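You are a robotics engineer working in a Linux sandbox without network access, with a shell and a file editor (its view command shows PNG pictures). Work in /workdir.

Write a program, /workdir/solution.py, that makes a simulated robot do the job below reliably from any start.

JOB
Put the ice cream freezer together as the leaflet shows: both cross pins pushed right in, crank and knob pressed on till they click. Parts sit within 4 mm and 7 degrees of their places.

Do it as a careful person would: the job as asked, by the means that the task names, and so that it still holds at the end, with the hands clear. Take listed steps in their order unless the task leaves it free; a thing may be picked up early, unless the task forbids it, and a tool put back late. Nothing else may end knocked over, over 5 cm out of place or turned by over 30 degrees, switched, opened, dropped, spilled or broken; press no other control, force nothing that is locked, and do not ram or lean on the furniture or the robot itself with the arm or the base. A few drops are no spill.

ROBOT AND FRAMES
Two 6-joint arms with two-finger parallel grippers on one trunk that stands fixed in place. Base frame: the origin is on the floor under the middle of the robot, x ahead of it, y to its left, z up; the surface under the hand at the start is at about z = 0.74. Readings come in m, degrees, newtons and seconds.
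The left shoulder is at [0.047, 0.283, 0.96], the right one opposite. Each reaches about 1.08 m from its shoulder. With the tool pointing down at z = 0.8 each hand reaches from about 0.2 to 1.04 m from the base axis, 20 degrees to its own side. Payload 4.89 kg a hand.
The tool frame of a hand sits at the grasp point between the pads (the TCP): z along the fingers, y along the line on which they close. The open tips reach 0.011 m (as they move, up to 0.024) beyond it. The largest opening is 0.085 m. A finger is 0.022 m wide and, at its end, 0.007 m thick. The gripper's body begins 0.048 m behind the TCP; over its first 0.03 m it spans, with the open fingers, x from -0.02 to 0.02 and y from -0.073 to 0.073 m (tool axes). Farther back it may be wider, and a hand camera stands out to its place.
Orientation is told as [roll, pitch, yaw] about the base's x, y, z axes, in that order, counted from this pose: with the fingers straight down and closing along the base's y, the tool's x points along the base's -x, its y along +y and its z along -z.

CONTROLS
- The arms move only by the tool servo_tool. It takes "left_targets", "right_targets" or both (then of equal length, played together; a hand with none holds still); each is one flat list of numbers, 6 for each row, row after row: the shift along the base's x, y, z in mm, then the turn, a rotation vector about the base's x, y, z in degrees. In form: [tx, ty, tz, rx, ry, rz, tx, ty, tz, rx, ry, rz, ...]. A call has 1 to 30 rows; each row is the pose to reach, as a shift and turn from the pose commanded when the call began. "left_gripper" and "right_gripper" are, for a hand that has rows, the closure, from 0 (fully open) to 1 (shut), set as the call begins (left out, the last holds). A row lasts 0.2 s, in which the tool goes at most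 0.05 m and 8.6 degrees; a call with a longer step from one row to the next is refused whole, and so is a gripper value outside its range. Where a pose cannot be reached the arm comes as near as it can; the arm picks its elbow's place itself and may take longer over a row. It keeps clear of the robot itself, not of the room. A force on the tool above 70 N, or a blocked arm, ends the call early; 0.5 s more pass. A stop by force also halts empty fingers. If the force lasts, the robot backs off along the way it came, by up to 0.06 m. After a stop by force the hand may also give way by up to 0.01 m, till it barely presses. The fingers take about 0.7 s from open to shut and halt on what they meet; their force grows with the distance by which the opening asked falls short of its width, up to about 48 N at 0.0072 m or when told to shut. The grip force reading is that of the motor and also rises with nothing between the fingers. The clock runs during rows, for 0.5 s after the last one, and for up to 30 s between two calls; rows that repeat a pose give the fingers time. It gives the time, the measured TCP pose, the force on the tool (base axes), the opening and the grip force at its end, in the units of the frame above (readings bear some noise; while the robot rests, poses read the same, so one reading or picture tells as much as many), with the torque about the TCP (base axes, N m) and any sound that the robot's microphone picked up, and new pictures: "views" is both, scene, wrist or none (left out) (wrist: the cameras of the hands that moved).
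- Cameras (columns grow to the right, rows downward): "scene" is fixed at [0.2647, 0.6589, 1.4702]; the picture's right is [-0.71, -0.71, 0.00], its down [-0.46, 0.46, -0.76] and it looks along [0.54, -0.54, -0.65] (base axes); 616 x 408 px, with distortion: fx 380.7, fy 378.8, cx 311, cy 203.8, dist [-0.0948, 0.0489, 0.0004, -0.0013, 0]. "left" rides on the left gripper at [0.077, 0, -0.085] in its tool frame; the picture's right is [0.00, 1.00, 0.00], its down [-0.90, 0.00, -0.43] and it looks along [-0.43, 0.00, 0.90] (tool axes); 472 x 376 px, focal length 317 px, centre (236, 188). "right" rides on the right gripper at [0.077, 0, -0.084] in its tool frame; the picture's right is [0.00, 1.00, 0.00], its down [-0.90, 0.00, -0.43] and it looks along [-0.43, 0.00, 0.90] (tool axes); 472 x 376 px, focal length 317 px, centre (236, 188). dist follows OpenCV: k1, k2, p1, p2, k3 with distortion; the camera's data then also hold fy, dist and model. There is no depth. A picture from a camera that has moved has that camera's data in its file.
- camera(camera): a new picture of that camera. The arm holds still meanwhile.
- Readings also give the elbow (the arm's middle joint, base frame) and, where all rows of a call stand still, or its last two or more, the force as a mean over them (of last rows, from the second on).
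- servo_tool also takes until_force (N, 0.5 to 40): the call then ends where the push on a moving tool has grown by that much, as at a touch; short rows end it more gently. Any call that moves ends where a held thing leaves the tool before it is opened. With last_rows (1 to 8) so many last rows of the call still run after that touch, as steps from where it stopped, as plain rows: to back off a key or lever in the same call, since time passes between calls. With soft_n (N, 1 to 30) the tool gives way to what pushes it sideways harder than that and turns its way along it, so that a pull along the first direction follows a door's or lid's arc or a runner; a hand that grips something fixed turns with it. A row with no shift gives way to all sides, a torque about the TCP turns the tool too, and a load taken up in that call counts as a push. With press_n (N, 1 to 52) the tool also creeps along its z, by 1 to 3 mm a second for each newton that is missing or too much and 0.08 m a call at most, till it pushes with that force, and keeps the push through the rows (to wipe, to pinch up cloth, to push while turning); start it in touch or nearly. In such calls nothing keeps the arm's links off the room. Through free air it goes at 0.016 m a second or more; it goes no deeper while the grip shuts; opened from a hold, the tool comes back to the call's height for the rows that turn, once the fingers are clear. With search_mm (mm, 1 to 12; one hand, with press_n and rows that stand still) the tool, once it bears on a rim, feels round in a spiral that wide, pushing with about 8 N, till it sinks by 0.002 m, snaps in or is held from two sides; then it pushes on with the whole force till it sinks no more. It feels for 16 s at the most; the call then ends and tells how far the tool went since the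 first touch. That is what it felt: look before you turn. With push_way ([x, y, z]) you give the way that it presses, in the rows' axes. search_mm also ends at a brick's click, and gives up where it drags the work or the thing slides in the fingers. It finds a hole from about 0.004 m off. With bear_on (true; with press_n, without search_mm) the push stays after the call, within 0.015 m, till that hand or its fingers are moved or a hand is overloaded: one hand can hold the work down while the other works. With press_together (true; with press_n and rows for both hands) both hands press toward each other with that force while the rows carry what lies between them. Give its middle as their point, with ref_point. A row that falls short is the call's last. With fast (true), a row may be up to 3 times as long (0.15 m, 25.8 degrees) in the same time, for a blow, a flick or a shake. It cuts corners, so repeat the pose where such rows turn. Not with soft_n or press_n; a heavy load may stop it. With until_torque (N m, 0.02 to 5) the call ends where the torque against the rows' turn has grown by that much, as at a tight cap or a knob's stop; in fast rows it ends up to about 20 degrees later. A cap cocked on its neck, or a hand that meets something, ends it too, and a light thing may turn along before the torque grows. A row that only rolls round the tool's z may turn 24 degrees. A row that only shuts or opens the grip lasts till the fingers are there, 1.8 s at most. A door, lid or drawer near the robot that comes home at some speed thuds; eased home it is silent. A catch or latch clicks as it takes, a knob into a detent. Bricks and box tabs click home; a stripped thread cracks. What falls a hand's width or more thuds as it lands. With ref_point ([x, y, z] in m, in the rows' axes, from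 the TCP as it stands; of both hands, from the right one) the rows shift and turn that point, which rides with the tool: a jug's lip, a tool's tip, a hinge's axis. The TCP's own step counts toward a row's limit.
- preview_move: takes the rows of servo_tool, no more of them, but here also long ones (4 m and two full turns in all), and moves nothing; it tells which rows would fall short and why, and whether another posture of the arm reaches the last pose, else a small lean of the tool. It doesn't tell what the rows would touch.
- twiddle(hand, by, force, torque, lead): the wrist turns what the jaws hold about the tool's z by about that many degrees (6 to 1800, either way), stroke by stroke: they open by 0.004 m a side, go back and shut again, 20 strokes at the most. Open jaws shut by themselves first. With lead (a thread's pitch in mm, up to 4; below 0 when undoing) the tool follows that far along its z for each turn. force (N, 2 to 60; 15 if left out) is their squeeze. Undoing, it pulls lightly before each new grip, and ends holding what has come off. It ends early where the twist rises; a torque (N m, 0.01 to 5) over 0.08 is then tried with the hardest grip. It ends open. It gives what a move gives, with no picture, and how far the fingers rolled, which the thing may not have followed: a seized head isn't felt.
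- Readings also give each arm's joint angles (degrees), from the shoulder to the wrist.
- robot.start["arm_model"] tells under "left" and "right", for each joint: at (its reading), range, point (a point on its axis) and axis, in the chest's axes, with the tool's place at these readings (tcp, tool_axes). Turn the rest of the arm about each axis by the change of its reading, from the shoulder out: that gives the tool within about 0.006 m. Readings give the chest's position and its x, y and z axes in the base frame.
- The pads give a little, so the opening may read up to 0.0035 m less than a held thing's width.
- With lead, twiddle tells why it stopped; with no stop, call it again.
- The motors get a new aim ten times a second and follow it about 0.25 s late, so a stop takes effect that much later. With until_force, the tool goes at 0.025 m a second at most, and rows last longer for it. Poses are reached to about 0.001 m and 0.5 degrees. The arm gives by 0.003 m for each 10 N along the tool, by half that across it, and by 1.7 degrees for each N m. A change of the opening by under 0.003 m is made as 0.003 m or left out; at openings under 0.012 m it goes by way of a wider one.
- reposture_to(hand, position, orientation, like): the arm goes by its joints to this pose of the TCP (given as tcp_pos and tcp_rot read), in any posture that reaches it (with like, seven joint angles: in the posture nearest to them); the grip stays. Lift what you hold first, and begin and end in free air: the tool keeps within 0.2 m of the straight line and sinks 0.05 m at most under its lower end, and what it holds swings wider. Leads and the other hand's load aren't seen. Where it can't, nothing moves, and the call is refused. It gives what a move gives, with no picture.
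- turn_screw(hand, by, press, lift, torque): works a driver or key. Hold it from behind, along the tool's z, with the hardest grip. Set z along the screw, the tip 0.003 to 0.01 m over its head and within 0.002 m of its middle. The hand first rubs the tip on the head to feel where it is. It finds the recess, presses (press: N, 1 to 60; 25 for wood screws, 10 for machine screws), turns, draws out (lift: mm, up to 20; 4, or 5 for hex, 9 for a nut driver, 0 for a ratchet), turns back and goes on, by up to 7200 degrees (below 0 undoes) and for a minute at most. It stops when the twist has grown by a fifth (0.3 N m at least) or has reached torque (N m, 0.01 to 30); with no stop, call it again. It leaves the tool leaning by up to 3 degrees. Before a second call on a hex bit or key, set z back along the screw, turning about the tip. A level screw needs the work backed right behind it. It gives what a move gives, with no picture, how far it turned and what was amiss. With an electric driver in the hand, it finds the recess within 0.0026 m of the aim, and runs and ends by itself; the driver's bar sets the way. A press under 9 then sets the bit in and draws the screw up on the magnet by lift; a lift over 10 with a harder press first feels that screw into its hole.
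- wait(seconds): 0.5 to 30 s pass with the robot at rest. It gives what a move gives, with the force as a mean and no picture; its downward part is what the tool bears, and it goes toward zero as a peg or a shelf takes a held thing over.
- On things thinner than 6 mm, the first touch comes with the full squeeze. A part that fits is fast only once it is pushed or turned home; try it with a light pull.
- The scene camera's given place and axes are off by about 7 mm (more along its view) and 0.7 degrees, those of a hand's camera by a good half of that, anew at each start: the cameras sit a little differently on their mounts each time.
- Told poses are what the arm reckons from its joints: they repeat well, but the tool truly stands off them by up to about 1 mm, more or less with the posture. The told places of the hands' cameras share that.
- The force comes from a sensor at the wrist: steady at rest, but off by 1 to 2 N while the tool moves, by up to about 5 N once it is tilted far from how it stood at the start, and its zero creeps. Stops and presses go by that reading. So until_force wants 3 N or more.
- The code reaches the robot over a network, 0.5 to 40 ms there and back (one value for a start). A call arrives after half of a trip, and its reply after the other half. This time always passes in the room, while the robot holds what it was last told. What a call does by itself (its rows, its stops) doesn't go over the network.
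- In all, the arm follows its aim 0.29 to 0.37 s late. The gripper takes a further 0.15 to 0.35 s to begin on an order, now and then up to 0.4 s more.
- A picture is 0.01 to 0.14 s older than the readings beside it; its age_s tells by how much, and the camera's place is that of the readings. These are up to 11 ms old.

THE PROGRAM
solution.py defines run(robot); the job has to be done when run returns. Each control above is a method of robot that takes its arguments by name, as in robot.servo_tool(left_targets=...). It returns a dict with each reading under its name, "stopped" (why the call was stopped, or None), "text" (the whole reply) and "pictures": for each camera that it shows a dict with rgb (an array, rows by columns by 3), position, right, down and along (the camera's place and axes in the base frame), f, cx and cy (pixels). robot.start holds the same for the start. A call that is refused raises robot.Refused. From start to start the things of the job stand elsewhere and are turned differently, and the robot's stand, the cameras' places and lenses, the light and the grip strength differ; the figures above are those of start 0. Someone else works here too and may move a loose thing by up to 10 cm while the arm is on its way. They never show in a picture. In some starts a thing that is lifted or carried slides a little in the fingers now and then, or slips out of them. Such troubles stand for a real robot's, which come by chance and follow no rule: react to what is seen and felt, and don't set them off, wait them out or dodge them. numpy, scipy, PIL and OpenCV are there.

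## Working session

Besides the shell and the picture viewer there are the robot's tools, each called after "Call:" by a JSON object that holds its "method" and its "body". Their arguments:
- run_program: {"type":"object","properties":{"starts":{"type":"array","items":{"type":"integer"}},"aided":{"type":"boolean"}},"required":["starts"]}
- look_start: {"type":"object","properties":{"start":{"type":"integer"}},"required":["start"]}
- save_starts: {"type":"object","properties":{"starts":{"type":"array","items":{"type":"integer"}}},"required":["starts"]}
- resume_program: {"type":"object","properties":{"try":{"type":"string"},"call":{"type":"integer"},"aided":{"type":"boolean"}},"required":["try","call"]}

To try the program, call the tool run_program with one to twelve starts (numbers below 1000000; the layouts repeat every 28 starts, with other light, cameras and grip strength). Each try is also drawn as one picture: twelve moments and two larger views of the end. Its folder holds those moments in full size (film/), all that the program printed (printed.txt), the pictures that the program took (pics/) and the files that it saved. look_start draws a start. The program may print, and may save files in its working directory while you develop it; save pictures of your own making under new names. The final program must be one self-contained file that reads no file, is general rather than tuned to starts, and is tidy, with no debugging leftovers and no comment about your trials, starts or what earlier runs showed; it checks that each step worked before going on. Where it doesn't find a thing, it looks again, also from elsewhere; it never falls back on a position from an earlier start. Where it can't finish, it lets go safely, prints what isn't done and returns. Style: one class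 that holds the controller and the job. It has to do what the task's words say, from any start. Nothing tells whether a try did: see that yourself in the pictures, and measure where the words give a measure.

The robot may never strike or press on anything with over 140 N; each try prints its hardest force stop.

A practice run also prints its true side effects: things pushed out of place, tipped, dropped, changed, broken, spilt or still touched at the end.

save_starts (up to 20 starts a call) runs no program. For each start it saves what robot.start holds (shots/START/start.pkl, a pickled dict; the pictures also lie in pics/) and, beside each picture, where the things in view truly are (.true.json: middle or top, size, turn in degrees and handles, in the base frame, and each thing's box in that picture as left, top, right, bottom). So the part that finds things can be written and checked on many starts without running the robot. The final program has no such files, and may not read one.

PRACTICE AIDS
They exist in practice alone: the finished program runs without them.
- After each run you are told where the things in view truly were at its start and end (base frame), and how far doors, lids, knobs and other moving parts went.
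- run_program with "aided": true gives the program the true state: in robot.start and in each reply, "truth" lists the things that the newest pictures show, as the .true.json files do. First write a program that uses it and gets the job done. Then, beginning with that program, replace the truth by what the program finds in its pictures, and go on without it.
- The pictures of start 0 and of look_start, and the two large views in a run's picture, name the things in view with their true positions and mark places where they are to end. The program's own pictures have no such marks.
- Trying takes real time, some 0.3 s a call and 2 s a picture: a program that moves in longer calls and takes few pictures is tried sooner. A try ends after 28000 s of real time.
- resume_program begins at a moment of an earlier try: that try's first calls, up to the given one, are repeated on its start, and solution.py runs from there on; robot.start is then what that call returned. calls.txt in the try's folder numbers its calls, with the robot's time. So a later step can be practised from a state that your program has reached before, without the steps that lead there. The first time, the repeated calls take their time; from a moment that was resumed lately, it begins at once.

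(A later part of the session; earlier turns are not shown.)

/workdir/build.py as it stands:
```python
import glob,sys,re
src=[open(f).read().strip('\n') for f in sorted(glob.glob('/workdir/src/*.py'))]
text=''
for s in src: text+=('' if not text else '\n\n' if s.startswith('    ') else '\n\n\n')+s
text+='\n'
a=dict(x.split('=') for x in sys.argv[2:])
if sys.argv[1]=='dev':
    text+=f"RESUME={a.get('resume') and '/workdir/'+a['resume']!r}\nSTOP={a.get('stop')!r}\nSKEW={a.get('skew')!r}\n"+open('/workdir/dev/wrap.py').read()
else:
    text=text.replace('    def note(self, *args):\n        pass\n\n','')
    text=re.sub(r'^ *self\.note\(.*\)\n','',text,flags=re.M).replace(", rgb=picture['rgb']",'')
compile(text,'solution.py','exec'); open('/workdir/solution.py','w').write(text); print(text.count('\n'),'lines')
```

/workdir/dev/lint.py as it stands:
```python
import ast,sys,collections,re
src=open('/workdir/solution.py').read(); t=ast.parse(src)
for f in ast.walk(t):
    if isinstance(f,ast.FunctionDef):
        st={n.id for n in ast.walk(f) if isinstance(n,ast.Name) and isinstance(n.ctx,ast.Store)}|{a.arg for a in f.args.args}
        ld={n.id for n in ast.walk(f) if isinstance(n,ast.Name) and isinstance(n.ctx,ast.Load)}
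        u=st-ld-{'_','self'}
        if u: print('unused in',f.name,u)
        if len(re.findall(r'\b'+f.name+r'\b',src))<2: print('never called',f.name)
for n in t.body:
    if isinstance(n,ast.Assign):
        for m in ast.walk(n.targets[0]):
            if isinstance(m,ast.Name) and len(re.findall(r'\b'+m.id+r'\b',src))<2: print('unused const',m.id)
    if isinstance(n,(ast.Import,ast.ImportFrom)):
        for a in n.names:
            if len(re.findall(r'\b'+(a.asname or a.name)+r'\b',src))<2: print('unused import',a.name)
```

```bash
cd /workdir && grep -vE "^   \[" runs/052_start121/log.txt | grep -vE "track tub" | cut -c1-150 | head -75
```

```text
150 ===== install can call 150 cpu 1.30
150 plan can 0 -0.28 left <706 310 844 lean0 yaw0> <721 0 858 lean0 yaw-45>
152 track can 0.73 1.00 [-1.5 -0.1 -0.1 0.0 -0.1 -2.9] | err [-1.6 -0.1 -0.1] y108 t180 z740
156 track can 0.71 1.00 [1.0 -0.1 -0.3 -0.2 -0.2 4.4] | err [-0.8 -0.1 -0.5] y108 t180 z740
156 track can 0.72 1.99 [-0.2 0.0 0.0 0.0 0.0 2.0] | err [-1.0 -0.1 -0.5] y108 t180 z740
156 plan can 1 17.60 left <705 307 827 lean45 yaw-86> <685 249 782 lean45 yaw60>
158 track can 0.77 1.00 [0.1 -0.1 0.2 0.1 0.4 0.0] | err [-1.3 -0.1 -0.3] y108 t180 z740
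162 track can 0.86 1.00 [0.3 -0.9 -1.1 -0.0 -0.1 -1.1] | err [-0.8 -1.1 -1.4] y108 t180 z740
162 track can 0.86 1.98 [-0.2 -0.5 -0.0 0.3 -0.1 1.8] | err [-0.9 -1.2 -1.4] y108 t180 z740
164 closed 76.80 78.00
165 gripped 0.97 [0.1 0.2 -0.2 0.0 0.0 -1.4]
167 load can 0.97 | err [-0.3 -1.9 -1.8] y108 t180 z770
170 load can 0.92 | err [0.9 1.4 0.9] y-28 t89 z759
171 set [-0.1 0.3 0.8 0.0 -0.2 -0.2]
174 track can 0.50 1.01 [3.3 -3.7 -0.7 -0.1 0.0 2.6] | err [-3.1 1.6 -0.8] y-30 t90 z737
174 plan can 0 7.58 left <722 313 780 lean60 yaw63> <719 0 857 lean30 yaw-1>
177 track can 0.76 1.00 [1.3 -0.7 0.3 -0.5 0.3 -3.0] | err [0.9 -0.5 -1.0] y-30 t90 z737
181 track can 0.88 1.00 [-0.2 0.6 0.0 0.6 -0.4 0.0] | err [0.6 0.1 -0.3] y-30 t90 z737
181 track can 0.82 2.00 [0.1 -0.1 0.0 -0.0 0.0 0.0] | err [0.7 0.0 -0.4] y-30 t90 z737
183 closed 77.50 78.00
184 gripped 0.80 [-0.1 0.1 -0.6 0.4 -0.3 -0.1]
186 load can 0.76 | err [0.3 0.1 0.1] y-33 t90 z766
189 load can 0.71 0.78 [-0.1 0.0 -0.2 0.0 0.1 -0.1] | err [0.3 -0.4 0.4] y-6 t1 z902
191 load can 0.70 | err [-0.1 -1.0 0.1] y-6 t1 z814
195 load can 0.70 | err [-0.4 -1.0 0.1] y-6 t0 z754
195 insert can 0.33
198 seated can 0.92 0.74 0.72 | err [-0.0 -1.0 1.1] y-6 t0 z754
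198 ===== install dasher call 198 cpu 9.69
198 plan dasher 0 -0.23 left <867 157 916 lean0 yaw19> <721 -1 934 lean0 yaw-46>
200 track dasher 0.89 1.00 [0.1 -0.4 -0.6 -0.2 0.2 -0.5] | err [-0.2 -1.4 0.0] y154 t0 z740
204 track dasher 0.85 1.00 [0.0 -0.1 0.0 -0.1 0.1 0.4] | err [-0.1 -1.5 0.1] y154 t0 z740
204 track dasher 0.86 2.00 [-0.0 0.0 0.1 0.0 -0.0 -0.1] | err [-0.2 -1.4 0.1] y154 t0 z740
206 closed 9.70 9.80
207 gripped 0.80 [0.6 0.0 0.1 -0.1 -0.0 0.0]
209 load dasher 0.83 | err [0.0 -0.6 0.2] y154 t0 z770
211 load dasher 0.71 | err [-0.8 -1.2 3.1] y90 t0 z900
211 track can 0.89 0.71 [0.1 0.1 -0.0 0.0 -0.0 -0.2] | err [-0.7 -0.7 0.6] y-6 t0 z754
213 load dasher 0.70 | err [-0.6 -0.7 2.5] y90 t0 z877
213 track can 0.87 0.77 [0.2 0.0 -0.1 0.0 -0.0 -0.7] | err [-0.3 -0.8 0.6] y-6 t0 z754
219 load dasher 0.60 0.69 [-0.0 -0.0 -2.3 0.1 -0.0 0.1] | err [-0.2 -1.0 0.3] y90 t0 z758
219 track can 0.81 0.78 [-0.1 0.4 -0.1 0.1 0.1 1.5] | err [0.2 -0.5 0.5] y-6 t0 z754
219 insert dasher 0.62
222 seated dasher 0.82 0.76 1.11 | err [-0.7 -0.9 1.1] y90 t0 z758
222 track dasher 0.82 0.76 [0.0 0.1 0.0 0.0 -0.0 -0.0] | err [-0.7 -0.8 1.1] y90 t0 z758
222 align dasher 0.26
222 ===== install paddle 1 call 222 cpu 13.40
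222 plan paddle 1 0 1.75 left <911 276 863 lean30 yaw-27> <712 -23 873 lean30 yaw-0>
224 track paddle 1 0.99 0.77 [0.7 0.7 -0.4 0.4 -0.3 -1.8] | err [0.1 -0.4 -0.0] y-118 t0 z754
228 track paddle 1 0.98 0.57 [1.0 -0.5 -0.0 -0.0 0.0 1.5] | err [1.1 -0.9 -0.0] y-118 t0 z754
228 track paddle 1 0.98 1.34 [-0.5 0.4 0.1 0.0 -0.0 1.0] | err [0.5 -0.5 0.1] y-118 t0 z754
230 closed 14.10 14.00
231 gripped 1.00 [0.1 0.1 0.5 0.0 -0.0 -1.3]
233 load paddle 1 1.00 | err [0.3 -0.6 0.2] y-118 t0 z784
236 load paddle 1 0.83 0.88 [0.0 0.1 0.3 0.1 -0.1 -0.0] | err [0.5 -0.5 0.4] y-90 t1 z899
236 track dasher 0.75 0.57 [0.9 0.4 0.1 0.0 0.0 0.1] | err [0.0 -0.4 0.1] y90 t0 z758
238 load paddle 1 0.64 | err [0.2 -0.8 0.8] y-89 t1 z850
238 track dasher 0.75 0.38 [0.3 0.2 0.1 0.1 0.0 0.1] | err [0.4 -0.2 0.1] y90 t0 z758
241 load paddle 1 0.54 | err [-0.2 -0.3 0.8] y-89 t1 z810
241 track dasher 0.83 0.19 [0.4 0.1 0.1 0.0 0.0 0.2] | err [0.8 -0.2 0.1] y90 t0 z758
241 insert paddle 1 47.89
244 seated paddle 1 1.00 0.50 -1.21 | err [1.7 -1.2 -1.6] y-91 t1 z763
244 track dasher 0.86 0.25 [-0.8 -0.4 -0.0 -0.0 -0.0 -0.6] | err [0.1 -0.3 -0.4] y89 t0 z758
244 align dasher -0.03
244 ===== install paddle 2 call 244 cpu 16.37
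244 plan paddle 2 0 1.75 left <861 302 864 lean30 yaw-27> <713 24 872 lean30 yaw-0>
246 track paddle 2 1.00 0.77 [0.6 0.9 -0.5 0.3 -0.3 -1.0] | err [0.4 -0.1 0.0] y-118 t0 z754
250 track paddle 2 0.98 0.77 [0.9 -0.5 0.0 0.0 -0.0 0.8] | err [1.3 -0.6 0.0] y-118 t0 z754
250 track paddle 2 0.99 1.54 [-0.4 0.3 0.1 -0.0 0.0 0.9] | err [0.9 -0.3 0.1] y-118 t0 z754
252 closed 14.10 14.00
253 gripped 0.98 [0.1 0.3 0.4 0.2 -0.0 -1.4]
255 load paddle 2 0.98 | err [0.7 -0.1 0.1] y-118 t0 z784
258 load paddle 2 0.90 | err [0.2 -0.8 0.0] y-90 t1 z898
258 track dasher 0.74 0.52 [-0.3 -0.4 0.1 0.0 0.0 -0.3] | err [-0.6 -0.9 0.1] y89 t0 z758
260 load paddle 2 0.80 | err [0.3 -0.8 -0.1] y-90 t1 z851
260 track dasher 0.78 0.34 [0.4 -0.1 0.2 -0.0 0.0 0.0] | err [-0.1 -1.0 0.2] y89 t0 z758
```

```bash
cd /workdir && python build.py final && awk 'length>120' solution.py | head && python dev/lint.py; wc -l solution.py; grep -n "open(\|pickle\|truth\|imwrite" solution.py | head; ls runs | tail -5
```

```text
1912 lines
never called __init__
1912 solution.py
049_start127
050_start121
050_start124
051_start124
052_start121
```

```bash
cd /workdir && cp solution.py final_053.py && cp -r src src_053 && sed -n 1,700p solution.py
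```

```text
"""Assembles the ice cream freezer with two arms and their hand cameras.

Parts are found by matching models of them to the pictures. Every grasp is
chosen so that the part can also be set in its place with it; a part that lies
badly for that is first set down another way. Poses are 4 x 4 matrices in
metres, the models' dimensions are in millimetres and angles are in degrees.
"""
from contextlib import suppress
from functools import lru_cache
from itertools import product
from types import SimpleNamespace

import cv2
import numpy as np
from scipy.spatial import cKDTree
from scipy.spatial.transform import Rotation

TABLE = 0.74
UP = np.array([0.0, 0.0, 1.0])
SIDE = {'left': 1, 'right': -1}
MAX_OPENING = 0.0853


# ---------------------------------------------------------------- poses

def unit(v):
    return np.asarray(v, float) / np.linalg.norm(v, axis=-1, keepdims=True)


def sin(angle):
    return np.sin(np.radians(angle))


def cos(angle):
    return np.cos(np.radians(angle))


def grid(x, y, step):
    return np.array(list(product(np.arange(*x, step), np.arange(*y, step))))


def pose(position=(0, 0, 0), rotation=np.eye(3)):
    T = np.eye(4)
    T[:3, :3], T[:3, 3] = rotation, position
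    return T


def turn(x=0.0, y=0.0, z=0.0):
    """The pose turned by this rotation vector."""
    return pose(rotation=cv2.Rodrigues(np.radians(np.array([x, y, z], float)))[0])


def mm(x=0.0, y=0.0, z=0.0):
    return pose(np.array([x, y, z]) / 1000)


def inverse(T):
    return pose(-T[:3, 3] @ T[:3, :3], T[:3, :3].T)


def apply(T, points):
    return np.asarray(points) @ T[:3, :3].T + T[:3, 3]


def shifted(T, shift):
    return pose(T[:3, 3] + shift, T[:3, :3])


def difference(T, origin):
    """Shift (mm) and rotation vector, in base axes, that lead from origin to T."""
    spin = Rotation.from_matrix(T[:3, :3] @ origin[:3, :3].T).as_rotvec(degrees=True)
    return np.r_[(T[:3, 3] - origin[:3, 3]) * 1000, spin]


def stepped(T, step):
    """The converse of difference."""
    return pose(T[:3, 3] + step[:3] / 1000, turn(*step[3:])[:3, :3] @ T[:3, :3])


def gap(T, other):
    """Distance (mm) and angle between two poses."""
    return np.linalg.norm(difference(T, other).reshape(2, 3), axis=1)


DOWN = pose(rotation=np.diag([-1.0, 1.0, -1.0]))


def told_pose(reading, hand):
    rotation = Rotation.from_euler('xyz', reading[hand + '_tcp_rot'], degrees=True)
    return pose(reading[hand + '_tcp_pos'], rotation.as_matrix()) @ DOWN


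def tool_pose(position, yaw=0.0, tilt=0.0):
    """Fingers down, swung forward by tilt, then turned by yaw."""
    return pose(position) @ turn(z=yaw) @ turn(y=-tilt) @ DOWN


# ---------------------------------------------------------------- models

RED, BRASS, BEECH, OAK, WALNUT, PAPER, GREY, STEEL, BLACK = range(9)
CAN_REVERSED = mm(z=116) @ turn(x=180)


def lathe(material, profile, sides=32, phase=0.0, at=np.eye(4)):
    """A solid of revolution from a counter-clockwise (radius, height) outline."""
    angles = (np.arange(sides) + phase) * 360 / sides
    corners = np.array([[r * cos(a), r * sin(a), z] for r, z in profile for a in angles])
    faces = [(i + j, i + (j + 1) % sides, i + sides + (j + 1) % sides, i + sides + j)
             for i in range(0, len(corners) - sides, sides) for j in range(sides)]
    return apply(at, corners / 1000)[np.array(faces)], material


def box(material, x, y, z, at=np.eye(4)):
    corners = np.array(list(product(sorted(x), sorted(y), sorted(z))))
    faces = [(0, 1, 3, 2), (4, 6, 7, 5), (0, 4, 5, 1), (2, 3, 7, 6), (0, 2, 6, 4), (1, 5, 7, 3)]
    return apply(at, corners / 1000)[np.array(faces)], material


def twice(*solids):
    """The solids and their copies half a turn round."""
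    return list(solids) + [(faces * [-1, -1, 1], material) for faces, material in solids]


def make_shape(solids, rests=(np.eye(4),), period=360, anchor=(0, 0, 0), spacing=0.002):
    """Edge and surface samples of a model.

    rests: the ways it can lie on a table. period: the turn about z after which
    it looks the same, 0 if round. anchor: a spot in its main material.
    """
    faces = np.concatenate([f for f, _ in solids])
    materials = np.concatenate([[m] * len(f) for f, m in solids])
    normals = unit(np.cross(faces[:, 2] - faces[:, 0], faces[:, 3] - faces[:, 1]))
    shared, edges, surface = {}, [], []
    for i, face in enumerate(faces):
        sides = np.roll(face, -1, 0) - face
        lengths = np.linalg.norm(sides, axis=1)
        for start, side, length in zip(face, sides, lengths):
            key = tuple(sorted(map(tuple, np.round([start, start + side], 6))))
            if length > 1e-6 and shared.setdefault(key, i) != i:
                n = max(1, int(length / spacing))
                edges += [(*(start + side * (k + 0.5) / n), *(side / n), i, shared[key]) for k in range(n)]
        n, m = np.ceil(np.maximum(lengths[:2], lengths[2:]) / (2.5 * spacing)).astype(int)
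        for u, v in product((np.arange(n) + 0.5) / n, (np.arange(m) + 0.5) / m):
            surface.append((*(np.array([1 - u, u, u, 1 - u]) * [1 - v, 1 - v, v, v] @ face), i))
    edges, surface = np.array(edges), np.array(surface)
    between, on_face = edges[:, 6:].astype(int), surface[:, 3].astype(int)
    sharp = np.prod(normals[between], axis=1).sum(1) < 0.85
    corners = np.unique(faces.reshape(-1, 3).round(6), axis=0)
    cloud = np.vstack([edges[sharp, :3], surface[:, :3]])
    cloud = cloud[np.unique((cloud / (1.5 * spacing)).round(), axis=0, return_index=True)[1]]
    middle = (corners.min(0) + corners.max(0)) / 2
    return SimpleNamespace(
        solids=solids, faces=faces, normals=normals, corners=corners, cloud=cloud, middle=middle,
        radius=np.linalg.norm(corners - middle, axis=1).max(),
        edge=edges[:, :3], along=edges[:, 3:6], between=between, sharp=sharp,
        skin=surface[:, :3], skin_normal=normals[on_face], skin_material=materials[on_face],
        rests=[shifted(rest, -UP * apply(rest, corners)[:, 2].min()) for rest in rests],
        period=period, anchor=np.array(anchor) / 1000, material=solids[0][1], sights={})


def tub_solids():
    def wall(z):
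        return 77.7 + 11.4 * z / 135.2

    def band(material, low, high):
        outline = [(wall(low), low), (wall(low) + 0.7, low), (wall(high) + 0.7, high), (wall(high), high)]
        return lathe(material, outline, 16, 0.5)

    staves = [(0, 0), (wall(0), 0), (wall(135.2), 135.2), (wall(135.2) - 10, 135.2), (wall(14) - 10, 14), (0, 14)]
    return [lathe(OAK, staves, 16, 0.5), lathe(STEEL, [(46, 14), (46, 25), (42.5, 25), (42.5, 14)]),
            band(STEEL, 20.6, 34.6), band(STEEL, 101.6, 114.7)] + twice(
        box(STEEL, (77, 99.3), (-20.5, 20.5), (136, 158)), box(STEEL, (99.3, 104), (-20.5, 20.5), (150, 176)),
        box(STEEL, (77, 99.3), (13, 20.5), (158, 176)), box(STEEL, (77, 99.3), (-20.5, -13), (158, 176)),
        box(STEEL, (84.7, 91.7), (20.45, 20.55), (162.8, 169.8)),
        box(STEEL, (84.7, 91.7), (-20.55, -20.45), (162.8, 169.8)),
        box(STEEL, (88, 92.4), (-12, 12), (102, 136)))


def dasher_solids():
    return [lathe(STEEL, [(28.8, 0), (34, 0), (34, 4.5), (28.8, 4.5), (28.8, 0)]),
            lathe(STEEL, [(4.9, 4.5), (4.9, 179), (3.4, 182), (0, 182)], 24),
            box(STEEL, (-28.8, 28.8), (-4.9, 4.9), (0, 4.5)), box(STEEL, (-13, 13), (-3, 3), (68, 79))] + twice(
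        box(STEEL, (13, 15.5), (-6.4, 6.4), (60, 84)), box(STEEL, (31, 33.5), (-6.4, 6.4), (60, 84)),
        box(STEEL, (15.5, 31), (4.2, 6.4), (60, 84)), box(STEEL, (15.5, 31), (-6.4, -4.2), (60, 84)))


@lru_cache(None)
def shape_of(kind):
    upright, lying, inverted = np.eye(4), turn(x=90), turn(x=180)
    if kind == 'tub':
        return make_shape(tub_solids(), period=180, anchor=(0, 0, 100), spacing=0.0025)
    if kind == 'can':
        return make_shape([lathe(GREY, [(39, 116), (36, 116), (36, 4), (0, 4)], 48),
                           lathe(STEEL, [(0, 0), (39, 0), (39, 116), (38.9, 116)], 48)],
                          (upright, lying, inverted), 0, (0, 0, 70))
    if kind == 'dasher':
        return make_shape(dasher_solids(), [upright, turn(x=90.4) @ turn(z=90)]
                          + [turn(x=99.5) @ turn(z=roll) for roll in range(-28, 29, 14)], 180, (0, 0, 70))
    if kind == 'paddle':
        return make_shape([box(BEECH, (-7, 7), (-3, 3), (0, 100))], (lying, turn(y=90), upright), 180, (0, 0, 50))
    if kind == 'paddle ends':
        return make_shape([box(BEECH, (-6.7, 6.7), (-2.7, 2.7), z) for z in ((0, 0.5), (99.5, 100))], spacing=0.001)
    if kind == 'lid':
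        outline = [(0, 0), (42.5, 0), (42.5, 12.5), (14.8, 12.5), (14.8, 32), (7.2, 32), (5.3, 30), (5.3, 12)]
        return make_shape([lathe(STEEL, outline, 48)], (upright, inverted), 0, (0, 0, 12))
    if kind == 'frame':
        hub = lathe(RED, [(0, 0), (23.9, 0), (23.9, 24), (7.4, 24), (5.3, 22), (5.3, 1)])
        return make_shape([hub] + twice(box(RED, (21.4, 99), (-10.7, 10.7), (0, 15.5)),
                                        box(RED, (84.4, 91.9), (-10.75, 10.75), (4.3, 11.7))),
                          (upright, inverted, turn(y=7.7) @ lying), 180, (0, 0, 16))
    if kind == 'pin':
        return make_shape([lathe(BRASS, [(0, -20), (9, -20), (9, 0), (0, 0)], 8, 0.5),
                           lathe(STEEL, [(2.7, 0), (2.7, 34.6), (0.9, 38), (0, 38)], 16)],
                          (lying, upright), 45, (0, 0, -10))
    if kind == 'crank':
        hub = [(5.2, 15), (5.2, 1.5), (6.7, 0), (12.7, 0), (12.7, 20), (8, 24), (0, 24)]
        return make_shape([lathe(RED, hub), box(RED, (11.2, 56.7), (-6, 6), (0.2, 8.6)),
                           lathe(RED, [(0, 0), (11, 0), (11, 9), (0, 9)], 24, at=mm(x=66)),
                           lathe(STEEL, [(3.8, 9), (3.8, 33), (0, 33)], 16, at=mm(x=66))],
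                          (upright, turn(y=1.5) @ lying, turn(y=1.5) @ turn(x=-90), inverted @ turn(y=7.3)),
                          anchor=(0, 0, 10))
    if kind == 'knob':
        outline = [(4.2, 15), (4.2, 1.2), (5.4, 0), (11.2, 0), (11.2, 24.5), (14, 33.7), (12.3, 41), (5.6, 45), (0, 45)]
        return make_shape([lathe(BEECH, outline, 24)], (turn(x=84.8), upright), 0, (0, 0, 25))
    if kind == 'holder':
        return make_shape([box(WALNUT, (-29.5, 29.5), (-50, 50), (0, 14))]
                          + twice(box(WALNUT, (-12.6, 12.6), (19.5, 36.5), (14, 35.5))), period=180, anchor=(0, 0, 14))
    if kind == 'leaflet':
        # It faces the robot, give or take 60 degrees.
        return make_shape([box(PAPER, (-210, 210), (0, 3), (0, 305), turn(x=-30))],
                          [turn(z=-150)], 120, (0, 25, 43), 0.005)
    raise KeyError(kind)


def levelled(shape, T, floor):
    """The nearest pose in which the shape rests on a level floor."""
    up = max((rest[2, :3] for rest in shape.rests), key=T[2, :3].dot)
    T = stepped(T, np.r_[0, 0, 0, np.degrees(np.cross(T[:3, :3] @ up, UP))])
    return shifted(T, UP * (floor - apply(T, shape.corners)[:, 2].min()))


def displacement(shape, T, other):
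    """How far the shape's corners move between two poses, at most, along any axis."""
    return abs(apply(T, shape.corners) - apply(other, shape.corners)).max()


def fingertip(opening):
    """How far the fingertips reach beyond the TCP at this opening."""
    return np.sqrt(0.0575 ** 2 - (opening / 2 - 0.0057) ** 2) - 0.033


@lru_cache(None)
def hand_boxes(opening_mm):
    """The hand in its tool frame as (x, y, z spans, pose); the two pads come first."""
    def link(start, end, half_width):
        dy, dz = np.subtract(end, start)
        return ((-half_width, half_width), (-6, 6), (-6, np.hypot(dy, dz) + 6),
                mm(0, *start) @ turn(x=-np.degrees(np.arctan2(dy, dz))))

    inner, tip, level = opening_mm / 2, 1000 * fingertip(opening_mm / 1000), np.eye(4)
    drive = 46 * (1 - opening_mm / 85.4) - 11
    knuckle, wrist = (30.6 + 32 * cos(drive), -83.5 + 32 * sin(drive)), (inner + 7.5, tip - 44.5)
    heel = (inner + 25.5, tip - 51)
    finger = [((-11, 11), (inner, inner + 7.5), (tip - 37.5, tip), level),
              ((-8, 8), (inner + 7, inner + 14), (tip - 40, tip - 7), level),
              link(wrist, heel, 14), link((13.2, -77.5), wrist, 19.5), link(knuckle, heel, 14),
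              link((30.6, -83.5), knuckle, 7)]
    body = [((-20, 20), (-36, 36), (-90, -65), level), ((-36, 36), (-43, 43), (-115, -88), level),
            ((-39, 39), (-39, 39), (-200, -105), level), ((-56, -30), (-21, 21), (-126, -80), level),
            ((-15, 15), (-15, 15), (-28, 2), mm(77, 0, -85) @ turn(y=-25.5)),
            ((30, 90), (-8, 8), (-128, -100), level)]
    return [(x, y, z, side @ at) for x, y, z, at in finger for side in (level, turn(z=180))] + body


def pad_edges(opening):
    """The finger pads' edges that stand out against the table, in the tool frame."""
    inner, tip = 500 * opening + 0.15, 1000 * fingertip(opening)
    lines = [((-11, inner, tip - 28), (-11, inner, tip - 5)), ((-7, inner, tip - 0.5), (7, inner, tip - 0.5)),
             ((10, inner + 1.5, tip - 2), (10, inner + 5.5, tip - 2))]
    points = np.array([np.linspace(*line, 12) * [1, side, 1] for line in lines for side in (1, -1)]) / 1000
    return SimpleNamespace(edge=points.reshape(-1, 3), along=np.gradient(points, axis=1).reshape(-1, 3))


def hidden(shape, eye, points):
    """Which points the shape hides from the eye, all in the shape's own frame."""
    rays, faces = points - eye, shape.faces - eye
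    depth = (faces[:, 0] * shape.normals).sum(1)
    front = depth < 0
    faces, reach = faces[front], 1 - 0.0006 / np.linalg.norm(rays, axis=1, keepdims=True)
    covered = rays * reach @ shape.normals[front].T < depth[front]
    for wall in np.cross(faces, np.roll(faces, -1, 1)).transpose(1, 0, 2):
        covered &= rays @ wall.T <= 1e-14
    return covered.any(1)


def in_sight(shape, eye):
    """Visible edge samples, which of them are outline, and some visible surface samples."""
    facing = np.einsum('ij,ikj->ik', shape.edge - eye, shape.normals[shape.between]) < 0
    outline = facing[:, 0] != facing[:, 1]
    edge = np.flatnonzero(outline | shape.sharp & facing[:, 0])
    edge = edge[~hidden(shape, eye, shape.edge[edge])]
    skin = thinned(np.flatnonzero((unit(eye - shape.skin) * shape.skin_normal).sum(1) > 0.3), 200)
    return edge, outline[edge], skin[~hidden(shape, eye, shape.skin[skin])]


def roughly_in_sight(shape, eye):
    """As in_sight, but remembered for similar viewpoints."""
    offset = eye - shape.middle
    key = (*np.round(unit(offset) * 6), round(2 * np.log(np.linalg.norm(offset))))
    if key not in shape.sights:
        shape.sights[key] = in_sight(shape, eye)
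    return shape.sights[key]


def thinned(items, count):
    """At most count of the items, evenly scattered."""
    if len(items) <= count:
        return items
    return items[(np.arange(count) * 0.618034 % 1 * len(items)).astype(int)]


# ---------------------------------------------------------------- vision

ORIENTATIONS = 8
< truncated lines 325-425 >
...(view, apply(T, np.vstack([shape.edge[edge], shape.skin[skin]])), others)
    return edge[seen[:len(edge)]], outline[seen[:len(edge)]], skin[seen[len(edge):]]


def measure_edges(view, points, along, reach):
    """Looks across each model edge for a picture edge, up to reach pixels away.

    Returns the edge's normal and length in the picture and the find's offset and strength.
    """
    spots = project(view, points)
    tangent = project(view, points + along) - spots
    length = np.linalg.norm(tangent, axis=1) + 1e-9
    tangent /= length[:, None]
    normal = tangent[:, ::-1] * [1, -1]
    steps = np.arange(-reach - 1, reach + 1.1, 0.5)
    profile = 0
    for aside in (-1.2, 0, 1.2):
        grid = ((spots + tangent * aside)[:, None] + normal[:, None] * steps[:, None]).astype(np.float32)
        profile = profile + cv2.remap(view.image, grid, None, cv2.INTER_LINEAR, borderMode=cv2.BORDER_REPLICATE) / 3
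    slope = np.linalg.norm(profile[:, 2:] - profile[:, :-2], axis=2)
    before, peak, after, steps = slope[:, :-2], slope[:, 1:-1], slope[:, 2:], steps[2:-2]
    strength = ramp(peak, view.floor, view.floor + 0.3) * (peak > before) * (peak >= after)
    best = np.arange(len(spots)), (strength * peak ** 0.3 * np.exp(-2 * (steps / reach) ** 2)).argmax(1)
    bend = np.minimum(before[best] - 2 * peak[best] + after[best], -1e-6)
    offset = steps[best[1]] + np.clip(0.25 * (before[best] - after[best]) / bend, -0.3, 0.3)
    return normal, length, offset, strength[best]


def edge_equations(view, shape, T, edge, reach):
    """Normal equations for a step of the shape (base axes) and of the camera (own axes)."""
    points = apply(T, shape.edge[edge])
    normal, length, offset, strength = measure_edges(view, points, shape.along[edge] @ T[:3, :3].T, reach)
    local = apply(inverse(view.camera), points)
    pull = view.focal * np.c_[normal, -(normal * local[:, :2]).sum(1) / local[:, 2]] / local[:, 2:]
    world = pull @ view.camera[:3, :3].T
    jacobian = np.hstack([world / 1000, np.radians(np.cross(points - T[:3, 3], world)),
                          -pull / 1000, -np.radians(np.cross(local, pull))])
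    weighted = jacobian.T * strength * np.minimum(length, 6) / 3 / (1 + (offset / (0.3 * reach)) ** 2)
    return weighted @ jacobian, weighted @ offset


def fit(shape, T, views, others, spread=ON_TABLE, frame=None, reaches=(6, 4, 2.5), prior=None):
    """Draws a pose onto the pictures' edges.

    spread is how far (mm, degrees) it may stray from the prior, along and about the axes of frame.
    """
    prior = T if prior is None else prior
    frame = pose(prior[:3, 3]) if frame is None else frame
    lever = np.eye(6)
    lever[:3, 3:] = np.radians(np.cross(np.eye(3), 1000 * (frame[:3, 3] - prior[:3, 3]))).T
    scaled = np.kron(np.eye(2), frame[:3, :3].T) @ lever / np.reshape(spread, (6, 1))
    stiffness = scaled.T @ scaled
    for reach in reaches:
        edges = [samples(view, shape, T, others)[0] for view in views]
        for _ in range(3):
            matrix, vector = stiffness + 0.2 * np.eye(6), stiffness @ difference(prior, T)
            for view, edge in zip(views, edges):
                if len(edge):
                    m, v = edge_equations(view, shape, T, edge, reach)
                    matrix, vector = matrix + m[:6, :6], vector + v[:6]
            T = stepped(T, np.linalg.solve(matrix, vector))
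    return T


def coloured(shape, T, skin):
    """Polished steel mirrors the table, except where it faces up."""
    return skin[(shape.skin_material[skin] != STEEL) | (shape.skin_normal[skin] @ T[2, :3] > 0.7)]


def agreement(shape, T, views, others):
    """How well the pictures bear a pose out (0 to 1), and how many whole views of it they amount to."""
    edges, colours, amount = np.full(2, 1e-6), np.full(2, 1e-6), 0.0
    for view in views:
        edge, outline, skin = samples(view, shape, T, others)
        if len(edge) < 5:
            continue
        share = len(edge) / len(roughly_in_sight(shape, apply(inverse(T), view.camera[:3, 3]))[0])
        _, length, offset, strength = measure_edges(view, apply(T, shape.edge[edge]),
                                                    shape.along[edge] @ T[:3, :3].T, 3)
        weight = length * np.where(outline, 1, 0.4)
        edges += weight @ (np.minimum(1, 3 * strength) * ramp(abs(offset), 2.2, 0.8)), weight.sum()
        skin = coloured(shape, T, skin)
        if len(skin):
            spots = pixel(view, project(view, apply(T, shape.skin[skin])))
            colours += weight.sum() * np.array([view.colours[(shape.skin_material[skin], *spots)].mean(), 1])
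        amount += share
    return edges[0] / edges[1] * (0.5 + 0.5 * min(1, 1.3 * colours[0] / colours[1])) * (amount > 0), amount


def ends_swapped(view, T):
    """Whether a picture shows the can's inner rim at the other end than this pose has it."""
    ring = np.array([[cos(a), sin(a), 0] for a in range(0, 360, 6)])
    for end, is_mouth in ((T, True), (T @ CAN_REVERSED, False)):
        points = apply(end, 0.036 * ring + 0.116 * UP)
        seen = view.free[pixel(view, project(view, points))]
        if unit(view.camera[:3, 3] - points.mean(0)) @ end[:3, 2] > 0.45 and seen.mean() > 0.7:
            _, _, offset, strength = measure_edges(view, points, 0.002 * np.cross(UP, ring) @ end[:3, :3].T, 2)
            return ((strength * (abs(offset) < 1.6))[seen].mean() > 0.62) != is_mouth
    return False


def evidence_maps(view):
    """Per pixel, the vote for an edge of each direction and for each material."""
    if view.evidence is None:
        dy, dx = np.gradient(view.image, axis=(0, 1))
        power = (dx ** 2 + dy ** 2).sum(2) + 1e-9
        twist = ((dx + 1j * dy) ** 2).sum(2) / power
        strength = ramp(np.sqrt(power), view.floor, view.floor + 0.25)
        votes = []
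        for k in range(ORIENTATIONS):
            aligned = ramp((twist * np.exp(-2j * np.pi * k / ORIENTATIONS)).real, 0.4, 0.9)
            votes.append(blur(cv2.dilate((aligned * strength).astype(np.float32), np.ones((3, 3), np.uint8)), 1.2))
        votes = np.array(votes) - 0.6 * np.mean(votes, 0) - 0.2
        view.evidence = (100 * np.concatenate([votes, 0.5 * view.colours[:-1] - 0.25])).round().astype(np.int8)
    return view.evidence


def edge_channels(view, points, along):
    tangent = project(view, points + along) - project(view, points)
    return np.round(np.arctan2(tangent[:, 0], -tangent[:, 1]) / np.pi * ORIENTATIONS).astype(int) % ORIENTATIONS


def template(view, shape, T):
    """Points of the shape, from its anchor, with the evidence map and weight of each."""
    edge, _, skin = roughly_in_sight(shape, apply(inverse(T), view.camera[:3, 3]))
    edge, skin = thinned(edge, 70), thinned(coloured(shape, T, skin), 25)
    direction = edge_channels(view, apply(T, shape.edge[edge]), shape.along[edge] @ T[:3, :3].T)
    points = (np.vstack([shape.edge[edge], shape.skin[skin]]) - shape.anchor) @ T[:3, :3].T
    weights = np.r_[np.full(len(edge), 1 / max(len(edge), 1)), np.full(len(skin), 1 / max(len(skin), 1))]
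    return points, np.r_[direction, ORIENTATIONS + shape.skin_material[skin]], weights


def unexplained(view, others):
    """The part of a picture that shows neither the fingers nor these things."""
    taken = np.zeros(view.free.shape, np.uint8)
    for other in others:
        paint(taken, view, other.shape.faces, other.pose)
    return view.free & (cv2.dilate(taken, np.ones((5, 5), np.uint8)) == 0)


def best_voted(shape, trials, views, masks, count, apart):
    """The likeliest distinct poses; a trial is a rotation with nearby places for the shape's anchor."""
    maps = [evidence_maps(view) * mask for view, mask in zip(views, masks)]
    found = []
    for rotation, places in trials:
        T = pose(-rotation @ shape.anchor, rotation)
        votes = np.zeros(len(places))
        for view, evidence in zip(views, maps):
            if view.free[pixel(view, project(view, places[::7]))].any() or len(views) == 1:
                points, channels, weights = template(view, shape, shifted(T, places.mean(0)))
                votes += evidence[(channels, *pixel(view, project(view, places[:, None] + points)))] @ weights
        found.append((votes.max(), shifted(T, places[votes.argmax()])))
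    best = []
    for _, T in sorted(found, key=lambda f: -f[0]):
        if len(best) < count and all(displacement(shape, T, other) > apart for other in best):
            best.append(T)
    return best


def better_match(shape, T, trials, views, others, spread, frame=None):
    """T, unless the pictures clearly favour one of the trials."""
    score, amount = agreement(shape, T, views, others)
    for guess in best_voted(shape, trials, views, [view.free for view in views], 3, 0.003):
        guess = fit(shape, guess, views, others, spread, frame, (9, 5, 2.5))
        better, seen = agreement(shape, guess, views, others)
        if better > max(score + 0.08, 0.45) and seen > max(0.1, 0.5 * amount):
            T, score = guess, better
    return T


def search(shape, rests, spots, views, others, level=TABLE):
    """The best match, as (agreement, pose), of a shape that rests with its anchor over one of the spots."""
    masks = [unexplained(view, others) for view in views]
    hints = [view.colours[shape.material] if shape.material < GREY else 1 - view.colours[-1] for view in views]
    around = np.ones((31, 31) if shape.material >= GREY else (7, 7), np.uint8)
    if shape.radius > 0.12:
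        spots, around = spots[(np.round(spots / 0.005) % 2 == 0).all(1)], np.ones((61, 61), np.uint8)
    hints = [cv2.dilate(blur(np.float32(hint * mask), 1), around) - np.float32(0.4 * mask)
             for hint, mask in zip(hints, masks)]
    trials = []
    for rest in rests:
        places = np.c_[spots, np.full(len(spots), level + apply(rest, shape.anchor)[2])]
        places = places[sum(hint[pixel(view, project(view, places))] for view, hint in zip(views, hints)) > 0.1]
        period = shape.period if abs(rest[2, 2]) > 0.99 else 360
        rotations = [(turn(z=a) @ rest)[:3, :3] for a in np.arange(0, period or 1, np.clip(0.7 / shape.radius, 6, 15))]
        tiles = places[:, :2] // 0.1 @ [1, 100]
        trials += product(rotations, [places[tiles == tile] for tile in np.unique(tiles)])
    results = [(0.0, 0.0, None)]
    for T in best_voted(shape, trials, views, masks, 8, 0.02):
        places = apply(T, shape.anchor) + grid((-0.004, 0.005), (-0.004, 0.005), 0.002) @ np.eye(2, 3)
        finer = [((turn(z=angle) @ T)[:3, :3], places) for angle in range(-9, 10, 3)]
        T = fit(shape, best_voted(shape, finer, views, masks, 1, 0)[0], views, others)
        score, amount = agreement(shape, T, views, others)
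        results.append((score * amount / (amount + 0.15), score, T))
    return max(results, key=lambda r: r[0])[::2]


def rough_mounting(views):
    """The shift of a camera on its mount that best explains where it sees its own fingers."""
    shifts = np.array(list(product(np.arange(-10, 10.1, 0.7), np.arange(-10, 10.1, 0.7), range(-16, 17, 2)))) / 1000
    votes = np.zeros(len(shifts))
    for view in views:
        pads = pad_edges(view.opening)
        points, along = apply(view.tool, pads.edge[::2]), pads.along[::2] @ view.tool[:3, :3].T
        dark = blur(cv2.dilate(ramp(view.image[..., 0], 15, 11), np.ones((5, 5), np.uint8)), 1.5)
        spots = pixel(view, project(view, points - (shifts @ view.told[:3, :3].T)[:, None]))
        votes += (evidence_maps(view)[(edge_channels(view, points, along), *spots)] * dark[spots]).sum(1)
    return pose(shifts[votes.argmax()])


def calibrate(views, things, mounting, reaches):
    """Refines one camera's mounting from its fingers and from things seen from several sides."""
    poses = [thing.pose for thing in things]
    for reach in reaches:
        for view in views:
            mount(view, mounting)
        edges = [[samples(view, thing.shape, T, [other for other in things if other is not thing])[0]
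                  for view in views] for thing, T in zip(things, poses)]
        for _ in range(3):
            stiffness = np.r_[np.full(3, 5.0), np.full(3, 0.4), np.tile(ON_TABLE, len(things))] ** -2
            matrix = np.diag(stiffness)
            vector = stiffness * np.concatenate([difference(np.eye(4), mounting)] + [
                difference(thing.pose, T) for thing, T in zip(things, poses)])
            for k, view in enumerate(views):
                view.camera = view.told @ mounting
                m, v = edge_equations(view, pad_edges(view.opening), view.tool, slice(None), reach)
                matrix[:6, :6] += m[6:, 6:]
                vector[:6] += v[6:]
                for i, (thing, T) in enumerate(zip(things, poses)):
                    if len(edges[i][k]):
                        m, v = edge_equations(view, thing.shape, T, edges[i][k], reach)
                        rows = np.r_[6 * i + 6:6 * i + 12, :6]
                        matrix[np.ix_(rows, rows)] += m
                        vector[rows] += v
            steps = np.linalg.solve(matrix, vector).reshape(-1, 6)
            mounting = mounting @ stepped(np.eye(4), steps[0])
            poses = [stepped(T, step) for T, step in zip(poses, steps[1:])]
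    return mounting


# ---------------------------------------------------------------- arm, hand and grasps

UPPER_ARM, FOREARM = 0.425, 0.392
ROOMY = 0.025


def posture(hand, tools):
    """The arm's posture for one or many tool poses, elbow up; swing is how far the hand points to its own side."""
    side, across, ahead = SIDE[hand], tools[..., :3, 0], tools[..., :3, 2]
    base = np.array([0.06, 0.42 * side, 0.96])
    wrist = tools[..., :3, 3] - 0.242 * ahead - base
    heading = np.arctan2(wrist[..., 1], wrist[..., 0]) + side * np.arcsin(
        np.minimum(1, 0.134 / np.hypot(wrist[..., 0], wrist[..., 1])))
    outward = np.stack([np.cos(heading), np.sin(heading), 0 * heading], -1)
    normal = np.cross(UP, outward)
    link = unit(np.cross(ahead, normal))
    joint = wrist - 0.1 * link
    return SimpleNamespace(
        base=base, outward=outward, wrist=base + wrist, joint=base + joint,
        forearm_end=base + joint + 0.134 * side * normal,
        span=np.hypot((joint * outward).sum(-1), joint[..., 2]), swing=side * (ahead * normal).sum(-1),
        roll=side * np.degrees(np.arctan2((np.cross(link, across) * ahead).sum(-1), -(link * across).sum(-1))))


def strain(hand, tools):
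    """A cost for awkward postures; infinite where the arm does not get there."""
    arm = posture(hand, tools)
    lean = np.degrees(np.arccos(np.clip(-tools[..., 2, 2], -1, 1)))
    cost = (lean / 30) ** 2 + 2 * ramp(arm.span, 0.78, 0.806) ** 2 + (arm.roll / 150) ** 2
    free = (arm.span > 0.3) & (arm.span < 0.806) & (abs(arm.roll) < 165) & (arm.swing > -0.9) & (arm.swing < 0.77)
    return np.where(free, cost, np.inf)


def within_reach(hand, tool):
    """The pose, drawn toward the shoulder as far as the arm needs."""
    for _ in range(40):
```

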